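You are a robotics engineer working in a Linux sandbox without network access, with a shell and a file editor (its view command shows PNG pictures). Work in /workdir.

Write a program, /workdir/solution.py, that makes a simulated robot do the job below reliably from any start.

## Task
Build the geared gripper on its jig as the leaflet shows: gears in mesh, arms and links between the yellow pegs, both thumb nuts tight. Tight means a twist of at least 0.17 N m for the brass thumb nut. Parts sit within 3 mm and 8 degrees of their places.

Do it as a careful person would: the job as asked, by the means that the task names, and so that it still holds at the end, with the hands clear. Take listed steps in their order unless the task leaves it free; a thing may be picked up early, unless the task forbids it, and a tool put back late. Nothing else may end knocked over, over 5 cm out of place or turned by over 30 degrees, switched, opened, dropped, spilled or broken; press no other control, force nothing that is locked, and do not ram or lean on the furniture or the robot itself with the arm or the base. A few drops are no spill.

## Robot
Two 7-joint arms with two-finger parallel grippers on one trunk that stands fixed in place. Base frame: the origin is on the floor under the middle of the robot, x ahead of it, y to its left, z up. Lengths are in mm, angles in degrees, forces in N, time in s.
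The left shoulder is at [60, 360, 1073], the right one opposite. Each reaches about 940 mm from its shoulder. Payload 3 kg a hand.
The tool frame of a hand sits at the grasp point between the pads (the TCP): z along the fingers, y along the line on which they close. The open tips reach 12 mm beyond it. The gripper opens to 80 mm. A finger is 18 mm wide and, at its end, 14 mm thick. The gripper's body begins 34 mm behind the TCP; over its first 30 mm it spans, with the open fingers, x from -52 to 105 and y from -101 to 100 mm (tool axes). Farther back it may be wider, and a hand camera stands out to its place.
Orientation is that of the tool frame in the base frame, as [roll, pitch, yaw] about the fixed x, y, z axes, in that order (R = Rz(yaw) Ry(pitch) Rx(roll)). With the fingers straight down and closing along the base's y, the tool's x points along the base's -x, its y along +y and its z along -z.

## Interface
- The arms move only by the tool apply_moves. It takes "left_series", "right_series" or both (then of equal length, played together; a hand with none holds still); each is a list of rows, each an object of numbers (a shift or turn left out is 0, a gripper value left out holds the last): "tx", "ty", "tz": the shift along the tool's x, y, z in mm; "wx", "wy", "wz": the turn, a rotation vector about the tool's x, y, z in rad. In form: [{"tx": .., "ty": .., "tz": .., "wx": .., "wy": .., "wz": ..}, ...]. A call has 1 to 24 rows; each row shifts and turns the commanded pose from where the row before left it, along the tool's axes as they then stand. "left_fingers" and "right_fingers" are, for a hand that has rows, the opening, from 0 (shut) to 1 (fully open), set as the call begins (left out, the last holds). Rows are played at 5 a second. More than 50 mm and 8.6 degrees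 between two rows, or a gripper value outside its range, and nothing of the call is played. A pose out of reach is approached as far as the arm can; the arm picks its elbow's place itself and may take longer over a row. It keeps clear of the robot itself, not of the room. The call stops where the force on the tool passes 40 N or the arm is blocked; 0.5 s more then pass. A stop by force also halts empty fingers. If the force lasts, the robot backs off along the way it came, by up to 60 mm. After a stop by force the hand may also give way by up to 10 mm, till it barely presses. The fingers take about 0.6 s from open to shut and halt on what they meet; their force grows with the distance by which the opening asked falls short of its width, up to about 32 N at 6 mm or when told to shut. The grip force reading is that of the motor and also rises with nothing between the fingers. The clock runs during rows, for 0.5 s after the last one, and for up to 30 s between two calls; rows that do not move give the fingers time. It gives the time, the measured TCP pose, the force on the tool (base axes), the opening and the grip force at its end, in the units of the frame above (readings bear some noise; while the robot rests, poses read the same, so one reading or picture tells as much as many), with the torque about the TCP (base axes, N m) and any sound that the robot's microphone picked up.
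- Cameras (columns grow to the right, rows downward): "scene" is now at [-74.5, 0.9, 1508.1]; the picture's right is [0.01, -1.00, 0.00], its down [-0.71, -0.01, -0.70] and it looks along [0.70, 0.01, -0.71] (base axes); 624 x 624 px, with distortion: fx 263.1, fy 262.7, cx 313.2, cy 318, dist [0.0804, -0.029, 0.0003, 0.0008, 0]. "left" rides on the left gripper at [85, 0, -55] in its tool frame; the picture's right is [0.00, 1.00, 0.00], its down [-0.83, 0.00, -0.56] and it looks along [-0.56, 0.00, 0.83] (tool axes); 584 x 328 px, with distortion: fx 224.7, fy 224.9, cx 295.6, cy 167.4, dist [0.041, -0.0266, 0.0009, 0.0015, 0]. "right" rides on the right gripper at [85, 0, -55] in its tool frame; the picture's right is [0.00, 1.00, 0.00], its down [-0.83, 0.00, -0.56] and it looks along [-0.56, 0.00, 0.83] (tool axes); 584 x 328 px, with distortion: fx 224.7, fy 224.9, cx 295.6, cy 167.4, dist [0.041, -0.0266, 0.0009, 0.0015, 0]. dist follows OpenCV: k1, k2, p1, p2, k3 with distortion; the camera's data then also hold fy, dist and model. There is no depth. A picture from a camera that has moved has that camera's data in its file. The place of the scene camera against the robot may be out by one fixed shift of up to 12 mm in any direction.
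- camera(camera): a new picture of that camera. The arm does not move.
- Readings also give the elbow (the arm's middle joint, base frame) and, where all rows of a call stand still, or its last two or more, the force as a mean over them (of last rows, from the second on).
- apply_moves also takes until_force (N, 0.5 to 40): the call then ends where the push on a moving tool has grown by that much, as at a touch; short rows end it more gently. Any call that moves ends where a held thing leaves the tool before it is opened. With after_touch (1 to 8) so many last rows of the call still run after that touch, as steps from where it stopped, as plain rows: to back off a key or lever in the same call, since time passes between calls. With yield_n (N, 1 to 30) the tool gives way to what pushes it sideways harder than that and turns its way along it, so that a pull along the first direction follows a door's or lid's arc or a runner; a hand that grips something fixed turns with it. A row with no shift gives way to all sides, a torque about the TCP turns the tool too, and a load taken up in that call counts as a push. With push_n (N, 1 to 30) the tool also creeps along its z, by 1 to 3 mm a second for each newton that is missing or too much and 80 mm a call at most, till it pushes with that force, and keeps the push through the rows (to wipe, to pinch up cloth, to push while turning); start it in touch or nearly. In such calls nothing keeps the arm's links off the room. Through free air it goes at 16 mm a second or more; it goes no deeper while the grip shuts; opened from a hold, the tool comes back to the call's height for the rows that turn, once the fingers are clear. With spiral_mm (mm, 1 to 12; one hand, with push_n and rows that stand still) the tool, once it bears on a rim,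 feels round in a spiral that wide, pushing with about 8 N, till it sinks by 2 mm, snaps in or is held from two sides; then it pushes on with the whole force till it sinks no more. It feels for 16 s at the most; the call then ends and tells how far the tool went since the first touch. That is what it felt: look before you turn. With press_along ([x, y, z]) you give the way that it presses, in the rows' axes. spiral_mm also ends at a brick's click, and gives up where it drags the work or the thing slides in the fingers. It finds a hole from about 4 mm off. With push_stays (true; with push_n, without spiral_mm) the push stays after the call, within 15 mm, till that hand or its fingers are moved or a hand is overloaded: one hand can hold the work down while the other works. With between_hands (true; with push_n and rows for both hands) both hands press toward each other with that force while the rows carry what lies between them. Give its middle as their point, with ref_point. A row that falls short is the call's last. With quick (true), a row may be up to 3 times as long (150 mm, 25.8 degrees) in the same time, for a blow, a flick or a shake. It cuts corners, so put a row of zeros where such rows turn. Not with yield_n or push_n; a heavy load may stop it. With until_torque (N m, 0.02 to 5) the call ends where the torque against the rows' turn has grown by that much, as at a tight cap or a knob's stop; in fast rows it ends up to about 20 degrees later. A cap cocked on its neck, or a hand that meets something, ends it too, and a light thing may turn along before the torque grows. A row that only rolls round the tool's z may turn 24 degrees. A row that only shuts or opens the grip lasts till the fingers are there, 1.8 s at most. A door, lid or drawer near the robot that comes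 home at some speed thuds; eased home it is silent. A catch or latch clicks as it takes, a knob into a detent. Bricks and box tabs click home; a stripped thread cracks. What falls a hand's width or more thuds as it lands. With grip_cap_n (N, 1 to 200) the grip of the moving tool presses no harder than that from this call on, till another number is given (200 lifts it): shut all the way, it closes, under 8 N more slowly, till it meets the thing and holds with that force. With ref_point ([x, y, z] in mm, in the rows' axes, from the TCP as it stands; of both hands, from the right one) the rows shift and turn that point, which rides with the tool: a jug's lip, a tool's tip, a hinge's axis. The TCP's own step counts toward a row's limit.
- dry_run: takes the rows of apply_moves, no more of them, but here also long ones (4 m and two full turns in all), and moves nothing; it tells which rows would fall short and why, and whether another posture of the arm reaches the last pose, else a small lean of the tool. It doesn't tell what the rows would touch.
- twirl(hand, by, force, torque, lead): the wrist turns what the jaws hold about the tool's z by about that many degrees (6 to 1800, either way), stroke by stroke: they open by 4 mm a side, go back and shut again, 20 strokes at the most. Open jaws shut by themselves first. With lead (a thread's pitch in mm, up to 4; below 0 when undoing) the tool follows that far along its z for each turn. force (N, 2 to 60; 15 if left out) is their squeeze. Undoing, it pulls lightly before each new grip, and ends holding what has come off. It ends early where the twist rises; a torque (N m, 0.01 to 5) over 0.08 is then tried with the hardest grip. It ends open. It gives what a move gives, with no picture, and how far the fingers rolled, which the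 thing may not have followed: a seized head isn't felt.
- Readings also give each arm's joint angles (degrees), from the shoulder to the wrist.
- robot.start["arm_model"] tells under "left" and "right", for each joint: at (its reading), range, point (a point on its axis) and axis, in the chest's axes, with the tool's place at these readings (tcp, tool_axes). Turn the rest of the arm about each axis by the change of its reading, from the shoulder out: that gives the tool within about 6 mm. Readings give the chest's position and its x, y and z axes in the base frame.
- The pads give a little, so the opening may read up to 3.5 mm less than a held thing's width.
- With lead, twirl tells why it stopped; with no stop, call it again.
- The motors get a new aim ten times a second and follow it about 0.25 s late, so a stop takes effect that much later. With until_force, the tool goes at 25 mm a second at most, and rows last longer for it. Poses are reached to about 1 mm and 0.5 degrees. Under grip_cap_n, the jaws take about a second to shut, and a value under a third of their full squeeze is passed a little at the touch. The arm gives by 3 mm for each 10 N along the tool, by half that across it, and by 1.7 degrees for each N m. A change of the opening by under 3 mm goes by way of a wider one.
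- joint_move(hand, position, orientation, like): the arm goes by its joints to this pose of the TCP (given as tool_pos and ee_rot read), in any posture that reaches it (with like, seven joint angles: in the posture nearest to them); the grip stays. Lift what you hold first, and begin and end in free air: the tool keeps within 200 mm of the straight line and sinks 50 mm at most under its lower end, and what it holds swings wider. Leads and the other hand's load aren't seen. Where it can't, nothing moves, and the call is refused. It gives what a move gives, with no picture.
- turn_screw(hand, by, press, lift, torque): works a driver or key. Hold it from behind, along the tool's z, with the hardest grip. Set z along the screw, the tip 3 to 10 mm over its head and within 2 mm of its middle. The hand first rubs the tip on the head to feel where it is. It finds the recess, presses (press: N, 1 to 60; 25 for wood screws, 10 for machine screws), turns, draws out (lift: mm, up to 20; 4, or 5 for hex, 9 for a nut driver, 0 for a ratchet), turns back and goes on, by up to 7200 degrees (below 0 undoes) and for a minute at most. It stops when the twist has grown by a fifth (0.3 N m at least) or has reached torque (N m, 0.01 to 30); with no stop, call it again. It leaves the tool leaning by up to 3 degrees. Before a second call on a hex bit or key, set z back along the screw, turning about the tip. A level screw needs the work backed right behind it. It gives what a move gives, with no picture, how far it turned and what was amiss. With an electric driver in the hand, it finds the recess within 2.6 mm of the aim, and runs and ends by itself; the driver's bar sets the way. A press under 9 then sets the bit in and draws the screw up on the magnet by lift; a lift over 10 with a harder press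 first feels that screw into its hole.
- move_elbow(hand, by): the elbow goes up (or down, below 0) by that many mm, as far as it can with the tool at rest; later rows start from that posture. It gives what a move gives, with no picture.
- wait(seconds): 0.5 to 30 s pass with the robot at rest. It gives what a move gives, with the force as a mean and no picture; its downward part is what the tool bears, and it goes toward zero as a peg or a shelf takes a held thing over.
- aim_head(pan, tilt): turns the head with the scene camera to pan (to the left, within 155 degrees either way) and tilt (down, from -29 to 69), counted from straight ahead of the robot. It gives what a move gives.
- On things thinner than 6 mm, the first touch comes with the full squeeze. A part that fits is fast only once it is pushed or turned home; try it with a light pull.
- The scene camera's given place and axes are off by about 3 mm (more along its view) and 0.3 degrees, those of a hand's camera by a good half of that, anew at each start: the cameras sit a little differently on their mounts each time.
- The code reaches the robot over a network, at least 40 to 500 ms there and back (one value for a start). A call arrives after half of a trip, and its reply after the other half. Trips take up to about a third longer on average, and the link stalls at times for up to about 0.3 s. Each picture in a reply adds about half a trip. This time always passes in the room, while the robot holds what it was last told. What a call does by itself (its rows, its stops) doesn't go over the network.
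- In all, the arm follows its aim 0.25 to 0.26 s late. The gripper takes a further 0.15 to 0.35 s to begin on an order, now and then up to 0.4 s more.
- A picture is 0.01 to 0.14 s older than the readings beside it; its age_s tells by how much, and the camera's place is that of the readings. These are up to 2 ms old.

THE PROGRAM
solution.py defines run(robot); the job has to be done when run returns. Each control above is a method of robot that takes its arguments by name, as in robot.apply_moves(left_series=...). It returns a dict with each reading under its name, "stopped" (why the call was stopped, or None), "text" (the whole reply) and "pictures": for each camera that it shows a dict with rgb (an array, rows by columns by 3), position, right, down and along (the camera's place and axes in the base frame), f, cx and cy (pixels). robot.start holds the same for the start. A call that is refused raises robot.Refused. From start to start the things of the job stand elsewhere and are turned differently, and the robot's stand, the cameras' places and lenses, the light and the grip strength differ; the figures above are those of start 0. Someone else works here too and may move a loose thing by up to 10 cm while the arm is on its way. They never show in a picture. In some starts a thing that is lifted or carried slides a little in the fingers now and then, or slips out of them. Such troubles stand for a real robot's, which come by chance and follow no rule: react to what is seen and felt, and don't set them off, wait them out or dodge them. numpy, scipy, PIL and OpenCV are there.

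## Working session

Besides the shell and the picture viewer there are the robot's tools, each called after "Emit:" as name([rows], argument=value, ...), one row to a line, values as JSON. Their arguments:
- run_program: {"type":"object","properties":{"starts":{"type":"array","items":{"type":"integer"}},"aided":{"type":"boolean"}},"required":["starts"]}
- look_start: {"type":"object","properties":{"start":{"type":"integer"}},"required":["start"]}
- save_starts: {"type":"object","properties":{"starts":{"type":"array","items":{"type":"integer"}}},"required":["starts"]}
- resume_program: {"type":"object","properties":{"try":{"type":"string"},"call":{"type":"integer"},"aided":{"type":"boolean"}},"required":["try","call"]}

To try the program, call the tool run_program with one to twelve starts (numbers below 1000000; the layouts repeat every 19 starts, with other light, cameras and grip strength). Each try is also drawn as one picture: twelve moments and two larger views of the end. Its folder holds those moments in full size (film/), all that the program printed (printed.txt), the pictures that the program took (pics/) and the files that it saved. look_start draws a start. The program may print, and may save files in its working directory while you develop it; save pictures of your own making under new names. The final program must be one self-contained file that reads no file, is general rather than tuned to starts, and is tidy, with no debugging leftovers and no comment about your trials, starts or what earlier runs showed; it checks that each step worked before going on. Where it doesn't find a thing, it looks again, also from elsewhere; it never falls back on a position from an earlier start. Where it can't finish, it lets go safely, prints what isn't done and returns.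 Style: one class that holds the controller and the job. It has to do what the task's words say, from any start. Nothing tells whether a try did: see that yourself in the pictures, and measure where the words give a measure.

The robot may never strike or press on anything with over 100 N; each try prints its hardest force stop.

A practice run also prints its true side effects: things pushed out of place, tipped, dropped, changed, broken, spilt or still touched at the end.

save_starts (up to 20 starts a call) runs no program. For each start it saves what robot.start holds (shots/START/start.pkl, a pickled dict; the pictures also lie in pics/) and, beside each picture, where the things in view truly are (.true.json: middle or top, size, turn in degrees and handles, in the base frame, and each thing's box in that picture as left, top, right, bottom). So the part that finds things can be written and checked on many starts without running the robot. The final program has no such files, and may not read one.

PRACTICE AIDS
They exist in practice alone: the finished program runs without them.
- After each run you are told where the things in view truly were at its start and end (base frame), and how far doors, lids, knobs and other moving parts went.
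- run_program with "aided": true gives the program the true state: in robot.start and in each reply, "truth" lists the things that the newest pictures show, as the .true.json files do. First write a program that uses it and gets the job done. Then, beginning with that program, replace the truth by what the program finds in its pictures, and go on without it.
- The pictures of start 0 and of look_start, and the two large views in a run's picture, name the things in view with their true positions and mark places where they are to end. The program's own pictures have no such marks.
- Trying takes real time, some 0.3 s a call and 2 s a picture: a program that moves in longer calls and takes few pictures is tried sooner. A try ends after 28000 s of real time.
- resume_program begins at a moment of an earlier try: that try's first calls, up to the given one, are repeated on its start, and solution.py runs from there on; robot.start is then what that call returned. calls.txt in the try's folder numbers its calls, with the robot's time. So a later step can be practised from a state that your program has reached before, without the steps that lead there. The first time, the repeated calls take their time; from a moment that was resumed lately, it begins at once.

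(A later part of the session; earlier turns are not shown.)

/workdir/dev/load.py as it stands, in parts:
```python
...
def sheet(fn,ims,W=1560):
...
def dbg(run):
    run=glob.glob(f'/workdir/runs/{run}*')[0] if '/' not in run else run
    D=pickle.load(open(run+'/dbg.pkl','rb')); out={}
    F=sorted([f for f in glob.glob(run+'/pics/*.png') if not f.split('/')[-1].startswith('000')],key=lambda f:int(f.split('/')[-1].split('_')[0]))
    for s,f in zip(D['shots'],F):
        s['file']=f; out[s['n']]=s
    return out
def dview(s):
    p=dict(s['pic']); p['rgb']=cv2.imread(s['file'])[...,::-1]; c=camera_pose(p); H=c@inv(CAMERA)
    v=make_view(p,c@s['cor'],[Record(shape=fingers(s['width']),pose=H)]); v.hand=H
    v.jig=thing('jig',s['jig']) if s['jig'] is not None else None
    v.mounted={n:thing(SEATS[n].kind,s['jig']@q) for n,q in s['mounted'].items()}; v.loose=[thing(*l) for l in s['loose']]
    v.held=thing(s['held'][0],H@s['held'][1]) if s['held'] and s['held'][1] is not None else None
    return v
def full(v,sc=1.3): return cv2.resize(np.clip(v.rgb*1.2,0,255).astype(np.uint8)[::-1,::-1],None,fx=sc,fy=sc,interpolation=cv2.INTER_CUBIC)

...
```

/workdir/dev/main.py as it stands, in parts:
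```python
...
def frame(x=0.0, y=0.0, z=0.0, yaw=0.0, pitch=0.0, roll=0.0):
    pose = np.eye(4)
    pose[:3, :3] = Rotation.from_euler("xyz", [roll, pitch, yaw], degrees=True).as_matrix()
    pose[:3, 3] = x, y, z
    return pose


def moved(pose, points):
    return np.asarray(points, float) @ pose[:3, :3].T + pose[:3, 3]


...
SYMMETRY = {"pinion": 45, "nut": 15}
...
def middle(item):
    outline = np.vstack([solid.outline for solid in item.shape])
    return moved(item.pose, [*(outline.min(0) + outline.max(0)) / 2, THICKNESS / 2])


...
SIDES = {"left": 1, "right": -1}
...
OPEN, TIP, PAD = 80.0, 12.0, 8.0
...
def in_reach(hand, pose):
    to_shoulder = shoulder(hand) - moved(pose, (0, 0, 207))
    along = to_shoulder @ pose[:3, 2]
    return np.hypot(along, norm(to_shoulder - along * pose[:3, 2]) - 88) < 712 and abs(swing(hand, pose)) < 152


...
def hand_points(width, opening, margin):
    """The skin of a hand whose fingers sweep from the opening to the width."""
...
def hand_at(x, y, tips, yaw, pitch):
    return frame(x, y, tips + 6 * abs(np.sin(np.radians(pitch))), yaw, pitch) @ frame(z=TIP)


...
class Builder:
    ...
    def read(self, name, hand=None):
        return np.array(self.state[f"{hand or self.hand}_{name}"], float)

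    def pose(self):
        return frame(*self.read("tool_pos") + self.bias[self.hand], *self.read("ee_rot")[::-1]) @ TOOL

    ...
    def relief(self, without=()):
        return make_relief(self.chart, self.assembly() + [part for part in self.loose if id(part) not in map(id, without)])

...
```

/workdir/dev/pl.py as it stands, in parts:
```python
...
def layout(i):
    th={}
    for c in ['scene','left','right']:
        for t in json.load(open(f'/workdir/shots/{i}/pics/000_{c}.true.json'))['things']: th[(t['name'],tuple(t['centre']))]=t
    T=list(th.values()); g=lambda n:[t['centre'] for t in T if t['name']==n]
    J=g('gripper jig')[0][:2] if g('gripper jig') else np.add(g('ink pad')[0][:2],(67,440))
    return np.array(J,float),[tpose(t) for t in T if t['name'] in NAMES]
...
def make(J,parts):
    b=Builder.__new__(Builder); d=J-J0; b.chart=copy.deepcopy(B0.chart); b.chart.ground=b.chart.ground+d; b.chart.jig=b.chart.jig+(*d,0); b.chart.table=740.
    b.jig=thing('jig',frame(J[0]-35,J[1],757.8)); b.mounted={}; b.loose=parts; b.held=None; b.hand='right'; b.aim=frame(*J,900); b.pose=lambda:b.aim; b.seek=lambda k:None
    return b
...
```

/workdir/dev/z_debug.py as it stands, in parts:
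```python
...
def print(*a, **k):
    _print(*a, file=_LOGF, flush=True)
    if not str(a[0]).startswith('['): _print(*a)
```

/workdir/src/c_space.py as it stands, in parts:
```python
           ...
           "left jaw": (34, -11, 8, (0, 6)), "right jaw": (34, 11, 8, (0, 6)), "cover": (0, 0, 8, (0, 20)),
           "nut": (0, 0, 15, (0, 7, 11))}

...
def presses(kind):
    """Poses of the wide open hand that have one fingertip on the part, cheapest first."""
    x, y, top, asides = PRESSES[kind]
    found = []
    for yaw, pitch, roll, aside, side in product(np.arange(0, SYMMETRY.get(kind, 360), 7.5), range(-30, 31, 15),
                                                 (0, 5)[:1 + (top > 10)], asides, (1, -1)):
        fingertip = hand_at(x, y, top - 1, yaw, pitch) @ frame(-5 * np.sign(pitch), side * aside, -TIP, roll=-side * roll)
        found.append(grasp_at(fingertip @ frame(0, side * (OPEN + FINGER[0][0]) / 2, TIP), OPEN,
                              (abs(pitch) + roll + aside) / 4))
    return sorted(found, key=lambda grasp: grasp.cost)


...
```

```bash
cd /workdir && sed -n 330,650p src/d_job.py
```

```text
                return take
        for part, other in product(parts, self.loose):
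            if not takes and 0 < norm(middle(other) - middle(part)) < 150 and self.fetches(part, [other]):
                takes = self.fetches(other)
        if not takes:
            raise RuntimeError(f"no hand has room to take the {kind}")
        takes[0].onward = []
        return takes[0]

    def free_spot(self, part, hand, grasp, onward):
        """A stance that lays a part on the bare table, such that one of the onward holds can take it."""
        relief, best = self.relief([part]), None
        room, home = elbow_room(self.chart, relief, 1), thing(part.kind, frame())
        spots = self.chart.ground[::6, ::6].reshape(-1, 2)
        handy = moved(self.jig.pose, (-60, 0, 0))[:2]
        for spot in sorted(spots[room(spots) > 20], key=lambda spot: norm(spot - handy))[:120]:
            for yaw in sorted(range(0, SYMMETRY.get(part.kind, 360), 30), key=lambda yaw: abs(wrap(yaw))):
                pose = frame(*spot, self.chart.table, yaw) @ frame(*-middle(home)[:2])
                if room(moved(pose, corners(home))).min() < 12:
                    continue
                down = best_stance(relief, hand, part.kind, pose, grasp, 0.5)
                ups = [(best_stance(relief, hold.hand, part.kind, pose, hold.grasp), hold) for hold in onward if down]
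                costs = [up.cost + hold.cost - onward[0].cost for up, hold in ups if up] if onward else [0]
                if down and costs and (best is None or down.cost + min(costs) < best.cost):
                    best = Record(cost=down.cost + min(costs), pose=down.pose, opening=down.opening)
                    if best.cost < 1:
                        return best
        return best

    # ------------------------------------------------------------ handling parts

    def pick(self, name):
        """Takes the next part for this seat, or draws it into the open, after a last look from right above it."""
        for _ in range(9):
            take = self.plan(name)
            hover = raised(take.stance.pose, HOVER)
            if take.part.fresh and take.hand == self.hand and near(self.pose(), hover, 25, 25):
                take.part.fresh = False
                self.go(hover, opening=take.stance.opening, rest=2)
                (self.grip if take.drag is None else self.drag)(take)
                return take
            self.use(take.hand)
            self.travel(hover, opening=OPEN)
            self.scan(anew=take.part)
        raise RuntimeError(f"the {take.part.kind} does not stay in sight")

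    def drag(self, take):
        target = take.stance.pose
        if not self.settle(raised(target, 4), 4) or self.lower(raised(target, -3), 0.5, 3):
            raise RuntimeError(f"the finger does not come to rest on the {take.part.kind}")
        self.follow(way(self.hand, self.aim, take.drag @ self.aim, 5), push_n=4)
        self.go(raised(self.aim, HOVER), rest=2)
        take.part.pose = take.drag @ take.part.pose
        self.scan(anew=take.part)

    def grip(self, take):
        part = take.part
        if not self.settle(take.stance.pose, 4):
            raise RuntimeError(f"the fingers met something beside the {part.kind}")
        self.play([{}], opening=0)
        width = self.read("gripper_width")
        if not -3.5 < width - take.grasp.width < 1.5:
            self.release(take.stance.opening)
            raise RuntimeError(f"the fingers shut to {width} mm on the {part.kind}")
        self.loose = [other for other in self.loose if other is not part]
        self.held = Record(kind=part.kind, width=width, grasp=take.grasp)
        self.measure_hold(take.stance.pose)

    def measure_hold(self, target):
        """Notes how the part lies in the fingers while it still rests where it was."""
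        view, held, others = self.look(), self.held, self.assembly() + self.loose
        shove = inv(target) @ view.hand
        pose = target @ frame(y=shove[1, 3], yaw=heading(shove)) @ inv(held.grasp.pose)
        freedom = 3, 1, 0, 0 if held.kind in SYMMETRY else 1, 0, 0
        fitted, quality = fit([view], [thing(held.kind, pose)], others, freedom)
        pose = fitted if quality > SURE[held.kind] and near(fitted, pose, 3, 3) else pose
        held.offset = held.first = inv(view.hand) @ pose
        held.reference = inv(view.hand) @ fit([view], [thing(held.kind, pose)], others, SLIDE, view.hand @ PADS)[0]

    def check_hold(self, view):
        """Follows the part if it has slid in the fingers."""
        held, others = self.held, self.assembly() + self.loose
        expected = view.hand @ held.offset @ inv(held.first) @ held.reference
        pose, quality = fit([view], [thing(held.kind, expected)], others, SLIDE, view.hand @ PADS, (6, 3, 2))
        slid = inv(view.hand) @ pose @ inv(held.reference) @ held.first
        if quality > 0.7 * SURE[held.kind] and not near(slid, held.offset, 1.3, 2.5):
            held.offset = slid

    def put_down(self, onward=()):
        """Lays the held part on a free spot of the table."""
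        held = self.held
        for _ in range(3):
            grasp = grasp_at(inv(held.offset), held.grasp.width)
            spot = (self.free_spot(held, self.hand, grasp, onward) or self.free_spot(held, self.hand, grasp, ())
                    or self.free_spot(held, self.hand, held.grasp, ()))
            if not spot:
                raise RuntimeError(f"there is no free spot for the {held.kind}")
            if near(self.pose(), raised(spot.pose, HOVER), 10, 10):
                break
            self.travel(raised(spot.pose, HOVER))
            self.scan()
        self.travel(raised(spot.pose, HOVER))
        if self.lower(raised(spot.pose, 8), 5, 5):
            self.lower(raised(spot.pose, 0.3), 1, 3)
        lying = self.pose() @ held.offset
        self.release(spot.opening)
        self.loose.append(thing(held.kind, frame(*lying[:2, 3], self.chart.table, heading(lying))))
        self.go(raised(self.aim, HOVER))

    def approach(self, name):
        """The stance that holds the part on its seat, or as little above it as the fingers allow."""
        grasp = grasp_at(inv(self.held.offset), self.held.grasp.width)
        if self.held.kind == "nut":
            start = self.strokes(name)[0]
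            place = frame(*self.seat(name)[:3, 3], heading(start.pose) - heading(grasp.pose))
            return Record(pose=raised(place, THREAD) @ grasp.pose, opening=start.opening, lift=THREAD)
        found = best_stance(self.relief(), self.hand, self.held.kind, self.seat(name), grasp, MOST_DROP + 1.5)
        if not found:
            raise RuntimeError(f"there is no room to mount the {name} as it is held")
        return found

    def bring_over(self, name):
        """Holds the part just over its pins, by a close look at the jig and at the part."""
        for looks in range(5):
            target = self.approach(name)
            entry = raised(target.pose, SEATS[name].entry + 2 - target.lift)
            hover = raised(entry, 14)
            if looks and near(self.pose(), hover, 8, 6):
                break
            self.travel(hover)
            view = self.look()
            self.locate_jig(view)
            self.check_hold(view)
        else:
            raise RuntimeError(f"the place of the {name} does not hold still")
        self.go(hover)
        if not self.settle(entry, 2):
            raise RuntimeError(f"the {name} met something over its place")
        return target

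    def insert(self, name):
        """Slips the held part over its pins, shifting it a little whenever it comes to rest on something."""
        target, offset = self.bring_over(name), self.held.offset
        centre, deepest, probes = target.pose @ offset, self.aim[2, 3] - 2, list(PROBES)
        while probes:
            shift, direction, share = probes.pop(0)
            aim = centre @ frame(*polar(shift, direction), yaw=share * SEATS[name].wiggle) @ inv(offset)
            if self.state["stopped"]:
                self.lower(raised(aim, self.aim[2, 3] - aim[2, 3] + 2), 2, 8)
            if self.lower(aim, 0.5, 3.5) or self.pose()[2, 3] < aim[2, 3] + 1.8:
                return target
            if self.pose()[2, 3] < deepest - 1.2:
                deepest, probes = self.pose()[2, 3], PROBES[1:]
                centre[:2, 3] = (self.pose() @ offset)[:2, 3]
        raise RuntimeError(f"the {name} does not go down")

    def mount(self, name):
        target = self.insert(name)
        if SEATS[name].kind == "nut":
            self.held, self.mounted[name], self.turns[name] = None, SEATS[name].pose, 0.0
            self.lower(raised(self.aim, -1.5), 1, 10)
        else:
            lying = inv(self.jig.pose) @ self.pose() @ self.held.offset
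            self.release(target.opening)
            self.mounted[name] = frame(*lying[:2, 3], SEATS[name].pose[2, 3], heading(lying))

    def verify(self, name):
        """Sees that the part is on its seat, if need be from elsewhere, and notes how the mounted parts lie."""
        self.go(raised(self.aim, 35))
        self.play([{}, {}], opening=OPEN)
        for turn in (None, 0, 50, -50):
            if turn is not None:
                self.travel(self.station(turn, 90, 10))
            view = self.look()
            self.locate_jig(view)
            seated = {other: self.find_seated(view, other) for other in self.mounted}
            self.mounted.update({other: pose for other, pose in seated.items()
                                 if pose is not None and SEATS[other].kind not in ("cover", "nut")})
            if seated[name] is not None:
                return
        del self.mounted[name]
        raise RuntimeError(f"the {name} is not on its seat")

    def find_seated(self, view, name):
        """A mounted part's pose in the jig's frame, if the view shows it on its seat."""
        item, others = thing(SEATS[name].kind, self.jig.pose @ self.mounted[name]), self.assembly(name)
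        pose, quality = fit([view], [item], others)
        off = inv(self.seat(name)) @ pose
        if quality > SURE[item.kind] and in_sight(view, item, others)[0] > 0.5 \
                and norm(off[:2, 3]) < 2.5 and abs(wrap(heading(off), SYMMETRY.get(item.kind, 360))) < 7:
            return inv(self.jig.pose) @ pose
        return None

    # ------------------------------------------------------------ nuts

    def strokes(self, name):
        """The stances of the longest clockwise turn that the hand has room for on a nut, 10 degrees apart."""
        relief, grasp = make_relief(self.chart, self.assembly(name) + self.loose), GRASPS["nut"][0]
        place = self.seat(name)
        first = bearing(self.hand, place) - 45 * SIDES[self.hand] + 140
        options = [stance(relief, self.hand, frame(*place[:3, 3], first - turn) @ grasp.pose, grasp, MOST_DROP,
                          ROOM[2:3]) for turn in range(0, 281, 10)]
        longest = max((list(run) for free, run in groupby(options, bool) if free), key=len, default=[])
        if len(longest) < 7:
            raise RuntimeError(f"there is no room to turn the {name}")
        return longest

    def turn(self, name, hub, angle, **options):
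        """Turns the nut clockwise about the upright axis through hub, following its thread."""
        start, steps = self.aim, np.linspace(0, angle, int(np.ceil(angle / 6)) + 1)
        ended = self.follow([frame(*hub, -PITCH * step / 360, -step) @ frame(*-hub) @ start for step in steps], **options)
        self.turns[name] += (swing(self.hand, start) - swing(self.hand, self.pose())) / 360
        return ended

    def screw_down(self, name):
        """Spins the nut down stroke by stroke, then tightens it in small steps while reading the twist."""
        gripped, snug = self.read("gripper_width") < GRASPS["nut"][0].width + 1, False
        for _ in range(16):
            if not gripped:
                self.regrip(name)
            strokes, hub, twists = self.strokes(name), self.aim[:2, 3], []
            end = swing(self.hand, strokes[-1].pose)
            snug = snug or not self.turn(name, hub, swing(self.hand, self.aim) - end - 20, until_torque=0.1)
            while snug and swing(self.hand, self.aim) > end + 4 and max(twists, default=0) < TIGHT:
                self.turn(name, hub, 3.5)
                twists.append(self.read("wrist_torque")[2])
                snug = len(twists) < 8 or np.mean(twists[-3:]) > 0.05
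            self.release(strokes[0].opening)
            gripped = False
            if max(twists, default=0) >= TIGHT and self.turns[name] > THREAD / PITCH - 1.2:
                print(f"{name}: tight with {max(twists):.2f} N m after {self.turns[name]:.1f} turns")
                return
        raise RuntimeError(f"the {name} does not get tight")

    def regrip(self, name):
        """Swings the open hand back round the nut and grips it again."""
        start = self.strokes(name)[0]
        if norm((start.pose - self.aim)[:3, 3]) > 15:
            self.travel(raised(start.pose, 40), opening=start.opening)
        else:
            back = swing(self.hand, start.pose) - swing(self.hand, self.aim)
            self.follow([self.aim @ frame(yaw=turn) for turn in np.linspace(0, back, int(back / 23) + 2)], rest=1)
        self.locate_jig(self.look(), without=name)
        strokes = self.strokes(name)
        target = raised(strokes[0].pose, max(option.lift for option in strokes) - strokes[0].lift + 0.8)
        if not all([self.lower(target, 2, 8), self.lower(target, 2, 8)]):
            raise RuntimeError(f"the fingers met something beside the {name}")
        self.play([{}], opening=0)
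        if self.read("gripper_width") < GRASPS["nut"][0].width - 4:
            del self.mounted[name]
            raise RuntimeError(f"the {name} is not on its stud")

    # ------------------------------------------------------------ the whole job

    def get_ready(self, hand):
        self.use(hand)
        if not self.chart:
            self.find_jig()
            self.feel_height()
        else:
            self.travel(self.station(0, 150, 30))
        self.calibrate()
        self.survey()

    def place(self, name):
        for _ in range(6):
            if name not in self.mounted:
                take = self.pick(name)
                if take.onward is None:
                    self.mount(name)
                elif self.held:
                    self.put_down(take.onward)
        if name not in self.mounted:
            raise RuntimeError(f"no grip on the {name} suits its seat")
        (self.screw_down if SEATS[name].kind == "nut" else self.verify)(name)
        self.done.append(name)

    def let_go(self):
        """Gets the hand empty and up in free air."""
        if not self.held:
            self.release(self.read("gripper_width") + 6)
        self.go(raised(self.aim, max(0, self.chart.table + 85 - self.aim[2, 3]) if self.chart else 60))
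        if self.held:
            self.put_down()

    def recover(self):
        self.let_go()
        if self.chart:
            self.go(raised(self.aim, 40), opening=OPEN, rest=2)
            self.scan()

    def persist(self, step, *arguments, tries=6):
        """Does a step, anew after each setback; tells whether it worked."""
        for attempt in range(tries):
            try:
                if attempt:
                    self.recover()
                step(*arguments)
                return True
            except (RuntimeError, self.robot.Refused) as setback:
                print(setback)
        return False

    def build(self):
        self.use("left")
        if all(self.persist(self.get_ready, hand, tries=3) for hand in SIDES):
            all(self.persist(self.place, name) for name in SEATS)
        self.persist(self.let_go, tries=2)
        self.persist(self.park, tries=2)
        missing = [name for name in SEATS if name not in self.done]
        print("not done: " + ", ".join(missing) if missing else "the gripper is built")


def run(robot):
    Builder(robot).build()
```

```bash
cd /workdir && cat dev/z_debug.py dev/load.py dev/pl.py dev/pl2.py dev/mk.sh dev/brief.sh dev/v5.py
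```

```text
# ======== development tracing ========
import traceback, time as _time, pickle as _pk
np.set_printoptions(precision=2, suppress=True, linewidth=200)
def _vec(p):
    return np.r_[p[:3, 3], Rotation.from_matrix(p[:3, :3]).as_euler('xyz', degrees=True)[::-1]].round(2).tolist()
_B = [None]; _N = [0]; _FITLOG = [False]
def _log(*a): print(f"[{_B[0].state['time_s']:6.1f} #{_N[0]}]", *a)
def _wrap(name, before=None, after=None, fitlog=False):
    old = getattr(Builder, name)
    def new(self, *a, **k):
        _B[0] = self
        if before: before(self, *a, **k)
        keep = _FITLOG[0]; _FITLOG[0] = name if fitlog else False
        try: r = old(self, *a, **k)
        finally: _FITLOG[0] = keep
        if after: after(self, r, *a, **k)
        return r
    setattr(Builder, name, new)
_fit = fit
def fit(views, things, *a, **k):
    r = _fit(views, things, *a, **k)
    if _FITLOG[0]: _log('   fit', _FITLOG[0], things[0].kind, 'q %.2f' % r[1], _vec(inv(things[0].pose) @ r[0]))
    return r
def _truth(self, kind):
    n = {'link': 'straight link', 'pinion': 'drive pinion', 'cover': 'cover plate', 'nut': 'brass thumb nut', 'jig': 'gripper jig'}.get(kind, kind)
    return [(t['centre'], t['yaw'], t['tilt']) for t in getattr(self, 'truth', []) if t['name'] == n]
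class _Spy:
    def __init__(s, r): s.r = r; s.start = r.start; s.Refused = r.Refused
    def __getattr__(s, n):
        def call(**k):
            _N[0] += 1; o = getattr(s.r, n)(**k)
            if n == 'camera':
                if 'truth' in o: _B[0].truth = o['truth']
                b = _B[0]
                _SHOTS.append(dict(n=_N[0], hand=b.hand, pic={k: v for k, v in o['pictures'][b.hand].items() if k != 'rgb'}, truth=o.get('truth'), cor=b.correction[b.hand], width=float(b.read('gripper_width')),
                                   jig=None if b.jig is None else b.jig.pose.copy(), mounted=dict(b.mounted), loose=[(p.kind, p.pose) for p in b.loose], held=(b.held.kind, getattr(b.held, 'offset', None)) if b.held else None))
            else:
                h = _B[0].hand
                extra = [l for l in o['text'].split('\n') if l.strip() and not l.startswith(('left_', 'right_', 'chest', 'head', 'time', 'truth')) and 'allow a turn' not in l]
                if o['stopped'] or extra: _log('   reply', 'TOUCH' if 'as much as was asked' in str(o['stopped']) else 'TORQUE' if 'torque grew' in str(o['stopped']) else o['stopped'], [e[:160] for e in extra if e[:30] not in str(o['stopped']) and str(o['stopped'])[:30] not in e], o[h + '_tool_pos'], 'F', o[h + '_force'], 'T', o[h + '_wrist_torque'])
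            return o
        return call
_SHOTS = []
_wrap('__init__')
_wrap('look')
_wrap('feel_height', after=lambda s, r: _log('jig', _vec(s.jig.pose)))
_wrap('calibrate', after=lambda s, r: _log('cal', s.hand, _vec(s.correction[s.hand]), 'jig', _vec(s.jig.pose)))
_wrap('scan', after=lambda s, r, anew=None: _log('scan', s.hand, ' '.join(f"{p.kind}{'*' * int(p.fresh)}({middle(p)[0]:.0f},{middle(p)[1]:.0f},{heading(p.pose):.0f})" for p in s.loose)))
_wrap('plan', after=lambda s, r, name: _log('plan', name, r.part.kind, r.hand, 'grasp', _vec(r.grasp.pose), 'at', _vec(r.stance.pose), 'cost %.1f' % r.cost, 'open', r.stance.opening, 'direct' if r.onward is None else 'VIA TABLE' if r.drag is None else 'DRAG'))
_wrap('measure_hold', after=lambda s, r, *a: _log('held', s.held.kind, s.held.width, _vec(s.held.offset), 'ref', _vec(s.held.reference)), fitlog=True)
_wrap('check_hold', after=lambda s, r, *a: _log('hold', 'SLID' if s.held.offset is not s.held.first else 'same', _vec(s.held.offset), _truth(s, s.held.kind)), fitlog=True)
_wrap('locate_jig', fitlog=True)
_wrap('bring_over', after=lambda s, r, name: _log('over', name, 'err', ((s.pose() @ s.held.offset)[:2, 3] - s.seat(name)[:2, 3]), 'lift %.1f' % r.lift, 'open', r.opening))
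_wrap('release', before=lambda s, o: _log('release', _vec(s.pose()), 'F', s.read('force'), 'w', s.read('gripper_width')))
_wrap('verify', after=lambda s, r, name: _log('verified', name, _vec(inv(SEATS[name].pose) @ s.mounted[name])))
_wrap('find_seated', fitlog=True)
_wrap('drag', before=lambda s, t: _log('drag', t.part.kind, _vec(t.drag)))
_wrap('turn', after=lambda s, r, *a, **k: _log('turn %.2f' % s.turns[a[0]], 'z %.1f' % s.pose()[2, 3], 'F', s.read('force'), 'T', s.read('wrist_torque')))
_wrap('travel', after=lambda s, r, *a, **k: _log('   joints', s.hand, _vec(s.pose())[:4], s.read('joint angles').tolist(), 'elbow', s.read('elbow').round().tolist()))
_wrap('park', after=lambda s, r: _log('   parked', s.hand, s.read('joint angles').tolist(), s.read('tool_pos').tolist()))
_wrap('put_down', before=lambda s, *a: _log('put down'))
_wrap('recover', before=lambda s, *a: _log('RECOVER'))
_run = run
def run(robot):
    t0 = _time.process_time()
    try: _run(_Spy(robot))
    except Exception: traceback.print_exc(file=__import__('sys').stdout)
    b = _B[0]; _log('cpu', _time.process_time() - t0)
    _pk.dump(dict(shots=_SHOTS, chart=b.chart and vars(b.chart)), open('dbg.pkl', 'wb'))
_print = print; _LOGF = open('log.txt', 'w')
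def print(*a, **k):
    _print(*a, file=_LOGF, flush=True)
    if not str(a[0]).startswith('['): _print(*a)
import pickle,glob,sys,time
src=''.join(open(f).read() for f in sorted(glob.glob('/workdir/src/[a-y]_*.py')))
open('/workdir/dev/main.py','w').write(src)
from main import *
import main
def campose(pic,cal=np.zeros(6)):
    T=np.eye(4); T[:3,:3]=Rotation.from_matrix(np.array([pic['right'],pic['down'],pic['along']]).T).as_matrix(); T[:3,3]=pic['position']; return T@frame(*cal)
MOUNT=np.eye(4); MOUNT[:3,:3]=Rotation.from_matrix(np.array([[0,1,0],[.827,0,.5622],[.5622,0,-.827]]).T).as_matrix(); MOUNT[:3,3]=(-85,0,55)
def mkview(s,cal=np.zeros(6)):
    w=s['read'][s['hand']+'_gripper_width']; H=campose(s['pic'])@inv(MOUNT)
    return make_view(s['pic'],campose(s['pic'],cal),[Record(shape=fingers(w),pose=H)])
def shots(run): return {s['tag']:s for s in pickle.load(open(f'/workdir/runs/{run}/shots.pkl','rb'))}
def tpose(t):
    n=t['name']; x,y,z=t['centre']; a=t.get('yaw',0)
    if n=='gear arm': return thing('gear arm',frame(x,y,740,a)@frame(-14.3))
    if n=='straight link': return thing('link',frame(x,y,740,a)@frame(-22.3))
    if n=='cover plate': return thing('cover',frame(x,y,740,a+90)@frame(.85))
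    if n=='brass thumb nut': return thing('nut',frame(x,y,740,a))
    if n=='drive pinion': return thing('pinion',frame(x,y,740,a))
    if n=='left jaw': return thing('left jaw',frame(x,y,740,a+90)@frame(-37.6,13.3))
    if n=='right jaw': return thing('right jaw',frame(x,y,740,a+90)@frame(-37.6,-13.3))
    if n=='gripper jig': return thing('jig',frame(x,y,757.8,a+90)@frame(-35))
def draw(view,things,sc=4,pad=14,others=(),size=None):
    P,E,N,n=trace(view,things,others,2)
    allp=np.vstack([moved(t.pose,at_height(s.outline,z)) for t in things for s in t.shape for z in (s.low,s.high)]); u=project(view,allp)
    x0,y0=np.clip(u.min(0)-pad,0,(570,315)).astype(int); x1,y1=np.clip(u.max(0)+pad,10,600).astype(int)
    im=cv2.resize(np.clip(view.rgb[y0:y1,x0:x1]*1.3,0,255).astype(np.uint8),None,fx=sc,fy=sc,interpolation=cv2.INTER_CUBIC)
    f=lambda p:np.round(((p-[x0,y0]+.5)*sc-.5)).astype(np.int32)
    for t in list(things)+view.occluders:
        for s in t.shape:
            for r in [s.slices[0][a:b,:2] for a,b in zip(s.ends,s.ends[1:])]: cv2.polylines(im,[f(project(view,moved(t.pose,at_height(r,s.high))))],True,(0,255,255),1)
            cv2.polylines(im,[f(project(view,moved(t.pose,at_height(s.outline,s.low))))],True,(0,90,255),1)
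    for e in f(E): cv2.circle(im,tuple(map(int,e)),1,(255,0,0),-1)
    return im[::-1,::-1]
def sheet(fn,ims,W=1560):
    rows=[[]];w=0
    for i in ims:
        i=i[:,:W]
        if w+i.shape[1]>W: rows.append([]); w=0
        rows[-1].append(i); w+=i.shape[1]
    out=[]
    for r in rows:
        h=max(i.shape[0] for i in r); r=np.hstack([np.pad(i,((0,h-i.shape[0]),(0,0),(0,0))) for i in r]); out.append(np.pad(r,((0,0),(0,W-r.shape[1]),(0,0))))
    cv2.imwrite(fn,np.vstack(out)[...,::-1])
np.set_printoptions(precision=2,suppress=True,linewidth=170)

def dbg(run):
    run=glob.glob(f'/workdir/runs/{run}*')[0] if '/' not in run else run
    D=pickle.load(open(run+'/dbg.pkl','rb')); out={}
    F=sorted([f for f in glob.glob(run+'/pics/*.png') if not f.split('/')[-1].startswith('000')],key=lambda f:int(f.split('/')[-1].split('_')[0]))
    for s,f in zip(D['shots'],F):
        s['file']=f; out[s['n']]=s
    return out
def dview(s):
    p=dict(s['pic']); p['rgb']=cv2.imread(s['file'])[...,::-1]; c=camera_pose(p); H=c@inv(CAMERA)
    v=make_view(p,c@s['cor'],[Record(shape=fingers(s['width']),pose=H)]); v.hand=H
    v.jig=thing('jig',s['jig']) if s['jig'] is not None else None
    v.mounted={n:thing(SEATS[n].kind,s['jig']@q) for n,q in s['mounted'].items()}; v.loose=[thing(*l) for l in s['loose']]
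    v.held=thing(s['held'][0],H@s['held'][1]) if s['held'] and s['held'][1] is not None else None
    return v
def full(v,sc=1.3): return cv2.resize(np.clip(v.rgb*1.2,0,255).astype(np.uint8)[::-1,::-1],None,fx=sc,fy=sc,interpolation=cv2.INTER_CUBIC)

def builder(run,n=None):
    run=glob.glob(f'/workdir/runs/{run}*')[0]
    D=pickle.load(open(run+'/dbg.pkl','rb')); s=[x for x in D['shots'] if n is None or x['n']<=n][-1]
    b=Builder.__new__(Builder); b.chart=Record(**D['chart']); b.hand=s['hand']; b.jig=thing('jig',s['jig']); b.mounted=dict(s['mounted'])
    b.loose=[thing(*l) for l in s['loose']]; b.held=None; b.done=[]; b.aim=camera_pose(s['pic'])@inv(CAMERA); b.pose=lambda:b.aim
    return b
def relief_img(b,sc=1):
    r=b.relief(); h=r.heights-b.chart.table
    im=cv2.applyColorMap((np.clip(h,0,200)**.5*18).astype(np.uint8),cv2.COLORMAP_TURBO)[...,::-1].copy()
    im=im.transpose(1,0,2)[::-1,::-1]
    return np.ascontiguousarray(im[60:560,150:1130])

def rechart(b,run,upto=10**6):
    b.chart=make_chart(thing('jig',frame(*(b.chart.ground[0,0]+(340,640)),b.chart.table+JIG_HEIGHT)))
    for n,s in dbg(run).items():
        if 10<n<=upto and (n>22 and s['hand']=='left' or n>46):
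            v=dview(s)
            if v.held is None: carve(b.chart,v,[v.jig,*v.mounted.values(),*v.loose])
from load import *
import json,copy
NAMES=('gear arm','straight link','left jaw','right jaw','drive pinion','cover plate','brass thumb nut')
def layout(i):
    th={}
    for c in ['scene','left','right']:
        for t in json.load(open(f'/workdir/shots/{i}/pics/000_{c}.true.json'))['things']: th[(t['name'],tuple(t['centre']))]=t
    T=list(th.values()); g=lambda n:[t['centre'] for t in T if t['name']==n]
    J=g('gripper jig')[0][:2] if g('gripper jig') else np.add(g('ink pad')[0][:2],(67,440))
    return np.array(J,float),[tpose(t) for t in T if t['name'] in NAMES]
B0=builder('015_start9'); rechart(B0,'015_start9'); J0=np.array([667.,40])
def make(J,parts):
    b=Builder.__new__(Builder); d=J-J0; b.chart=copy.deepcopy(B0.chart); b.chart.ground=b.chart.ground+d; b.chart.jig=b.chart.jig+(*d,0); b.chart.table=740.
    b.jig=thing('jig',frame(J[0]-35,J[1],757.8)); b.mounted={}; b.loose=parts; b.held=None; b.hand='right'; b.aim=frame(*J,900); b.pose=lambda:b.aim; b.seek=lambda k:None
    return b
def sim(b):
    out=[]
    for name in SEATS:
        if not any(p.kind==SEATS[name].kind for p in b.loose): b.mounted[name]=SEATS[name].pose; out.append('?'); continue
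        tag=''
        for k in range(5):
            t0=time.process_time()
            try: take=b.plan(name)
            except RuntimeError as e:
                P=[p for p in b.loose if p.kind==SEATS[name].kind]
                tag+=f'FAIL[{e} {[(middle(p)[:2].round().tolist(),round(heading(p.pose))) for p in P]}]'; b.loose.remove(P[0]); break
            dt=time.process_time()-t0
            if dt>8: tag+='(%.0fs)'%dt
            b.hand=take.hand; b.aim=take.stance.pose; b.loose=[p for p in b.loose if p is not take.part]
            tag+=take.hand[0]+'%.0f'%take.cost
            if take.onward is not None:
                d=inv(take.part.pose@take.grasp.pose)@take.stance.pose; e=Rotation.from_matrix(take.stance.pose[:3,:3]).as_euler('xyz',degrees=True)
                tag+='{%s w%.0f o%.0f p%.0f r%.0f}'%(take.part.kind,take.grasp.width,take.stance.opening,e[1],e[0])
            if take.onward is None:
                if take.part.kind=='nut': tag+='s%d'%len(b.strokes(name))
                break
            if take.drag is not None:
                b.loose.append(thing(take.part.kind,take.drag@take.part.pose)); tag+='DRAG%s'%take.drag[:2,3].round(); continue
            sp=b.free_spot(take.part,take.hand,take.grasp,take.onward) or b.free_spot(take.part,take.hand,take.grasp,())
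            if not sp: tag+='NOSPOT'; break
            b.loose.append(thing(take.part.kind,sp.pose@inv(take.grasp.pose))); tag+='>'
        else: tag+='LOOP'
        b.mounted[name]=SEATS[name].pose; out.append(tag)
    return out
if __name__=='__main__':
    from multiprocessing import Pool
    def one(i):
        J,P=layout(i); return f'{i} {J} '+' '.join(sim(make(J,P)))
    with Pool(2) as p:
        for r in p.imap(one,[int(a) for a in sys.argv[1:]] or range(19)): print(r,flush=True)
from pl import *
for i,kind,pos in ((12,'pinion',(811,-266)),(5,'nut',(839,243)),(9,'pinion',(800,-221))):
    J,P=layout(i); part=[p for p in P if norm(middle(p)[:2]-pos)<5][0]
    b=make(J,[part]); r=b.relief([part])
    T=b.takes(part,presses(kind)); print(i,len(T),[(round(t.cost,1),t.stance.pose[:3,3].round().tolist()) for t in T[:4]], len(b.drags(part)))
    res=[]
    for g in presses(kind):
        for tw in alike(kind,part.pose):
            H=tw@g.pose@g.skew
            if any(in_reach(h,H) for h in SIDES):
                pts=moved(H,hand_points(80,80,0.5)); c,rr=np.rint(pts[:,:2]-r.origin).astype(int).T
                d=pts[:,2]-r.heights[rr,c.clip(0,679)]; 
                res.append(((d<0).sum(),g.cost,Rotation.from_matrix(H[:3,:3]).as_euler('xyz',degrees=True).round().tolist(),(H[:3,3]-(*J,740)).round().tolist(),(pts[d.argmin()]-(*J,740)).round().tolist()))
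    for x in sorted(res)[:5]: print('   ',x)
h=r.heights-740
def H(x,y): c,rr=np.rint(np.array([x,y])+J-r.origin).astype(int); return int(h[rr,c])
for x in range(224,40,-16): print(x,[H(x,y) for y in range(290,400,10)],[H(x,-y) for y in range(200,340,10)])
#!/bin/bash
cd /workdir; cat src/[a-y]_*.py > solution.py
[ "$1" = final ] || cat dev/z_debug.py >> solution.py
python -c "import ast;ast.parse(open('solution.py').read())" && wc -l solution.py
#!/bin/bash
# brief.sh run-folder [regex]
grep -v "fit \|scan \|joints\|parked" /workdir/runs/$1/log.txt | grep -E "${2:-.}" | cut -c1-${3:-170}
from load import *
from multiprocessing import Pool
cv2.setNumThreads(1)
CAL=pickle.load(open('cal.pkl','rb'))
def job(run):
    S=shots(run); out=[]
    for tag,s in S.items():
        if 'sur' not in tag and not tag.endswith(('part1','part3')): continue
        v=mkview(s,CAL[run,s['hand']]); T=[t for t in map(tpose,s['truth']) if t]; J=[t for t in T if t.kind=='jig']; t0=time.time()
        D=detect(v,PARTS,740,J); dt=time.time()-t0
        for d in D:
            m=[t for t in T if t.kind==d.kind and norm(middle(t)-middle(d))<12]
            e=(norm(middle(m[0])-middle(d)),abs(wrap(heading(m[0].pose)-heading(d.pose),SYMMETRY.get(d.kind,360)))) if m else (99,99)
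            out.append((run,tag,d.kind,'det',*in_sight(v,d,J),norm(middle(d)-v.pose[:3,3]),*e,middle(d)[:2].round(),dt))
        for t in T:
            if t.kind!='jig' and not any(d.kind==t.kind and norm(middle(t)-middle(d))<12 for d in D):
                out.append((run,tag,t.kind,'miss',*in_sight(v,t,J),norm(middle(t)-v.pose[:3,3]),0,0,project(v,middle(t)).round(),dt))
    return out
runs=[r.split('/')[-1] for r in sorted(glob.glob('/workdir/runs/009_*'))]
R=sum(Pool(2).map(job,runs),[]); pickle.dump(R,open('det.pkl','wb'))
print('time',np.mean([r[-1] for r in R]))
f=lambda r:' '.join(f'{x:.2f}' if isinstance(x,float) else str(x) for x in r[:-1])
for k in PARTS:
    g=np.array([r[4:9] for r in R if r[2]==k and r[3]=='det' and r[7]<3 and r[8]<6]); print('==',k,len(g),'pct 0/5/50 sight,share:',np.percentile(g[:,:2],[0,5,50],axis=0).T.round(2).tolist())
    b=[r for r in R if r[2]==k and r[3]=='det' and not(r[7]<3 and r[8]<6)]; m=[r for r in R if r[2]==k and r[3]=='miss' and r[4]>.8 and r[6]<340]; print(' bad',len(b),'miss',len(m))
    for r in b[:6]+m[:6]: print('   ',f(r))
```

```bash
cd /workdir && cp -r src src_017 && python - <<'E'
import re
p='/workdir/src/c_space.py'; s=open(p).read()
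s=s.replace('"nut": (0, 0, 15, (0, 7, 11))}','"nut": (0, 0, 15, (0, 3))}')
s=s.replace("product(np.arange(0, SYMMETRY.get(kind, 360), 7.5), range(-30, 31, 15),","product(np.arange(0, SYMMETRY.get(kind, 360), 7.5), range(-45, 46, 15),")
open(p,'w').write(s)
E
cd dev && python pl.py 5 && python pl2.py 2>&1 | head -30
```

```text
5 [667. -10.] r3 l2{gear arm w45 o57 p0 r0}>l3 r5 r2 r2 r1 r7{right jaw w22 o80 p0 r0}>r1 l2 l1s29 FAIL[no hand has room to take the nut [([839.0, 243.0], -106)]]
Traceback (most recent call last):
  File "/workdir/dev/pl2.py", line 5, in <module>
    T=b.takes(part,presses(kind)); print(i,len(T),[(round(t.cost,1),t.stance.pose[:3,3].round().tolist()) for t in T[:4]], len(b.drags(part)))
                                                                                                                               ^^^^^^^
AttributeError: 'Builder' object has no attribute 'drags'. Did you mean: 'drag'?
```

```bash
cd /workdir && ls runs/017_start5 runs/017_start5/film | head -40; grep -n "nut" runs/017_start5/log.txt | grep -E "plan|drag" | head
```

```text
runs/017_start5:
calls.txt
dbg.pkl
film
film.png
log.txt
pics
printed.txt
solution.py

runs/017_start5/film:
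00_0s.png
01_52s.png
02_116s.png
03_185s.png
04_288s.png
05_443s.png
06_682s.png
07_843s.png
08_1039s.png
09_1278s.png
10_1657s.png
11_2006s.png
232:[ 449.8 #299] plan front nut nut left grasp [0.0, 0.0, 19.5, 0.0, 0.0, 0.0] at [627.73, 269.12, 758.96, -10.41, 0.0, 0.0] cost 1.0 open 37.0 direct
235:[ 452.9 #301] plan front nut nut left grasp [0.0, 0.0, 19.5, 0.0, 0.0, 0.0] at [628.68, 269.6, 758.96, -2.9, 0.0, 0.0] cost 0.3 open 37.0 direct
279:[ 627.5 #390] plan rear nut nut left grasp [-7.68, 58.36, 21.86, 7.5, 0.0, -5.0] at [779.71, 247.15, 761.31, 85.67, 0.0, -5.0] cost 14.0 open 80.0 DRAG
282:[ 640.6 #396] plan rear nut nut left grasp [0.0, 58.87, 21.86, 0.0, 0.0, -5.0] at [780.06, 244.6, 761.31, 87.6, 0.0, -5.0] cost 13.1 open 80.0 DRAG
283:[ 646.1 #397] drag nut [-110.0, 0.0, 0.0, 0.0, 0.0, 0.0]
326:[ 719.4 #452] plan rear nut nut left grasp [0.0, 47.87, 21.86, 0.0, 0.0, -5.0] at [780.75, 241.45, 761.31, 90.07, 0.0, -5.0] cost 11.2 open 80.0 DRAG
429:[ 878.8 #578] plan rear nut nut left grasp [0.0, 47.87, 21.86, 0.0, 0.0, -5.0] at [780.71, 242.71, 761.31, 88.38, 0.0, -5.0] cost 11.2 open 80.0 DRAG
532:[1035.2 #704] plan rear nut nut left grasp [-6.25, 47.46, 21.86, 7.5, 0.0, -5.0] at [780.37, 242.47, 761.31, 88.52, 0.0, -5.0] cost 11.2 open 80.0 DRAG
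575:[1106.0 #758] plan rear nut nut left grasp [0.0, -54.0, 26.0, 0.0, 0.0, 0.0] at [774.52, 238.36, 765.46, -86.8, 0.0, 0.0] cost 11.8 open 80.0 DRAG
618:[1175.6 #808] plan rear nut nut left grasp [0.0, 47.87, 21.86, 0.0, 0.0, -5.0] at [780.83, 244.01, 761.31, 87.06, 0.0, -5.0] cost 12.2 open 80.0 DRAG
```

```bash
cd /workdir/dev && cat > pl2.py <<'E'
from pl import *
i,kind,pos=5,'nut',(839,243)
J,P=layout(i); part=[p for p in P if norm(middle(p)[:2]-pos)<5][0]
b=make(J,[part]); r=b.relief([part])
res=[]
for yaw,pitch,roll,side in product(range(0,360,5),range(-45,46,5),(0,4,7),(1,-1)):
    f=hand_at(0,0,14,yaw,pitch)@frame(-5*np.sign(pitch),0,-TIP,roll=-side*roll)
    H=frame(*part.pose[:3,3])@f@frame(0,side*47,TIP)
    if any(in_reach(h,H) for h in SIDES):
        pts=moved(H,hand_points(80,80,0.5)); c,rr=np.rint(pts[:,:2]-r.origin).astype(int).T
        d=pts[:,2]-r.heights[rr,c.clip(0,679)]; 
        res.append(((d<0).sum(),yaw,pitch,roll,side,(H[:3,3]-(*J,740)).round().tolist(),(pts[d.argmin()]-(*J,740)).round().tolist()))
for x in sorted(res)[:25]: print('   ',x)
h=r.heights-740
def H(x,y): c,rr=np.rint(np.array([x,y])+J-r.origin).astype(int); return int(h[rr,c])
for x in range(232,40,-8): print(x,[H(x,y) for y in range(190,400,10)])
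E
python pl2.py
```

```text
    (np.int64(25), 315, -35, 0, -1, [137.0, 222.0, 30.0], [142.0, 351.0, 97.0])
    (np.int64(33), 310, -35, 0, -1, [134.0, 225.0, 30.0], [158.0, 216.0, 93.0])
    (np.int64(37), 310, -35, 4, -1, [135.0, 223.0, 27.0], [156.0, 212.0, 91.0])
    (np.int64(40), 310, -35, 7, -1, [135.0, 222.0, 25.0], [138.0, 346.0, 101.0])
    (np.int64(42), 310, -30, 4, -1, [135.0, 222.0, 27.0], [166.0, 213.0, 89.0])
    (np.int64(45), 310, -30, 0, -1, [135.0, 224.0, 30.0], [168.0, 216.0, 91.0])
    (np.int64(45), 310, -30, 7, -1, [136.0, 221.0, 25.0], [165.0, 211.0, 88.0])
    (np.int64(48), 305, -30, 4, -1, [133.0, 226.0, 27.0], [163.0, 214.0, 89.0])
    (np.int64(51), 305, -35, 4, -1, [132.0, 226.0, 27.0], [75.0, 343.0, 15.0])
    (np.int64(51), 315, -40, 0, -1, [136.0, 223.0, 30.0], [141.0, 352.0, 83.0])
    (np.int64(52), 305, -30, 7, -1, [133.0, 224.0, 25.0], [161.0, 212.0, 88.0])
    (np.int64(52), 315, -30, 0, -1, [138.0, 221.0, 30.0], [172.0, 216.0, 91.0])
    (np.int64(54), 305, -35, 7, -1, [133.0, 225.0, 25.0], [158.0, 217.0, 90.0])
    (np.int64(55), 315, -35, 4, -1, [138.0, 220.0, 27.0], [135.0, 346.0, 99.0])
    (np.int64(57), 310, -40, 4, -1, [134.0, 224.0, 28.0], [126.0, 343.0, 91.0])
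    (np.int64(59), 300, -30, 7, -1, [131.0, 228.0, 25.0], [74.0, 355.0, 40.0])
    (np.int64(60), 310, -40, 7, -1, [135.0, 222.0, 26.0], [137.0, 348.0, 87.0])
    (np.int64(64), 310, -40, 0, -1, [133.0, 226.0, 30.0], [133.0, 347.0, 89.0])
    (np.int64(65), 310, -25, 4, -1, [136.0, 222.0, 27.0], [170.0, 208.0, 86.0])
    (np.int64(66), 300, -35, 7, -1, [131.0, 228.0, 25.0], [91.0, 355.0, 127.0])
    (np.int64(66), 315, -45, 0, -1, [135.0, 223.0, 30.0], [141.0, 351.0, 69.0])
    (np.int64(66), 320, -35, 0, -1, [140.0, 219.0, 30.0], [133.0, 348.0, 97.0])
    (np.int64(69), 305, -40, 4, -1, [132.0, 227.0, 28.0], [134.0, 346.0, 91.0])
    (np.int64(69), 305, -25, 4, -1, [133.0, 225.0, 27.0], [219.0, 279.0, 71.0])
    (np.int64(69), 305, -25, 7, -1, [134.0, 224.0, 24.0], [165.0, 207.0, 85.0])
232 [400, 400, 400, 200, 200, 200, 200, 200, 200, 200, 200, 200, 200, 200, 200, 200, 200, 200, 200, 200, 200]
224 [373, 373, 373, 200, 200, 200, 200, 200, 200, 200, 200, 200, 200, 200, 200, 200, 200, 200, 200, 200, 200]
216 [346, 346, 346, 200, 0, 0, 0, 0, 0, 0, 0, 0, 0, 0, 0, 0, 0, 0, 0, 0, 0]
208 [320, 320, 320, 0, 0, 0, 0, 0, 0, 0, 0, 0, 0, 0, 0, 0, 0, 0, 0, 0, 0]
200 [293, 293, 293, 0, 0, 0, 0, 0, 0, 0, 0, 0, 0, 0, 0, 0, 0, 0, 0, 0, 0]
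192 [266, 266, 266, 0, 0, 0, 0, 0, 0, 0, 0, 0, 0, 0, 0, 0, 0, 0, 0, 0, 0]
184 [240, 240, 240, 0, 0, 0, 0, 0, 0, 0, 0, 0, 0, 0, 0, 0, 0, 0, 0, 0, 0]
176 [213, 213, 213, 0, 0, 0, 0, 0, 0, 0, 0, 0, 0, 0, 0, 0, 0, 0, 0, 0, 5]
168 [186, 186, 186, 0, 0, 0, 0, 0, 0, 0, 0, 0, 0, 0, 0, 0, 0, 0, 0, 0, 5]
160 [160, 160, 160, 0, 0, 0, 0, 0, 0, 0, 0, 0, 0, 0, 0, 0, 0, 5, 40, 40, 200]
152 [133, 133, 133, 0, 0, 0, 0, 0, 0, 0, 0, 0, 0, 0, 10, 10, 10, 10, 200, 200, 200]
144 [106, 106, 106, 0, 0, 0, 0, 0, 0, 0, 0, 0, 0, 0, 20, 20, 30, 200, 200, 200, 200]
136 [80, 80, 80, 0, 0, 0, 0, 0, 0, 0, 0, 0, 0, 0, 30, 30, 200, 200, 200, 200, 200]
128 [53, 53, 53, 0, 0, 0, 0, 0, 0, 0, 0, 0, 0, 30, 30, 30, 200, 200, 200, 200, 200]
120 [26, 26, 26, 0, 0, 0, 0, 0, 0, 0, 0, 0, 0, 30, 40, 40, 200, 200, 200, 200, 200]
112 [0, 0, 0, 0, 0, 0, 0, 0, 0, 0, 0, 0, 0, 20, 40, 90, 200, 200, 200, 200, 200]
104 [0, 0, 0, 0, 0, 0, 0, 0, 0, 0, 0, 0, 0, 20, 40, 90, 200, 200, 200, 200, 200]
96 [0, 0, 0, 0, 0, 0, 0, 0, 0, 0, 0, 0, 0, 0, 50, 90, 100, 200, 200, 200, 200]
88 [0, 0, 0, 0, 0, 0, 0, 0, 0, 0, 0, 0, 0, 0, 50, 60, 100, 200, 200, 200, 200]
80 [0, 0, 0, 0, 0, 0, 0, 0, 0, 0, 0, 0, 0, 0, 40, 60, 100, 120, 200, 200, 200]
72 [0, 0, 0, 0, 0, 0, 0, 0, 0, 0, 0, 0, 0, 0, 40, 60, 80, 120, 200, 200, 200]
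64 [0, 0, 0, 0, 0, 0, 0, 0, 0, 0, 0, 0, 0, 0, 0, 0, 0, 0, 0, 0, 0]
56 [0, 0, 0, 0, 0, 0, 0, 0, 0, 0, 0, 0, 0, 0, 0, 0, 0, 0, 0, 0, 0]
48 [0, 0, 0, 0, 0, 0, 0, 0, 0, 0, 0, 0, 0, 0, 0, 0, 0, 0, 0, 10, 0]
```

View /workdir/runs/017_start5/film/00_0s.png

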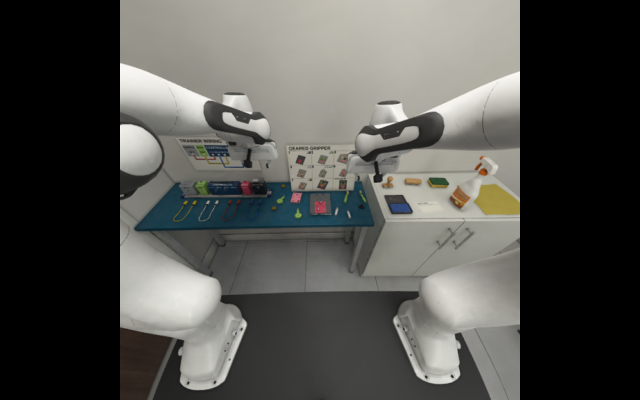

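```bash
cd /workdir/dev && python - <<'E'
from load import *
D=dbg('017_start5')
ims=[full(dview(D[n])) for n in D if 385<n<412][:4]
print([n for n in D if 385<n<460])
sheet('/tmp/a.png',ims)
E
```

```text
[396, 405, 408, 410, 412, 414, 417, 423, 425, 427, 429, 432, 435, 437, 439, 441, 444, 450, 452, 457]
```

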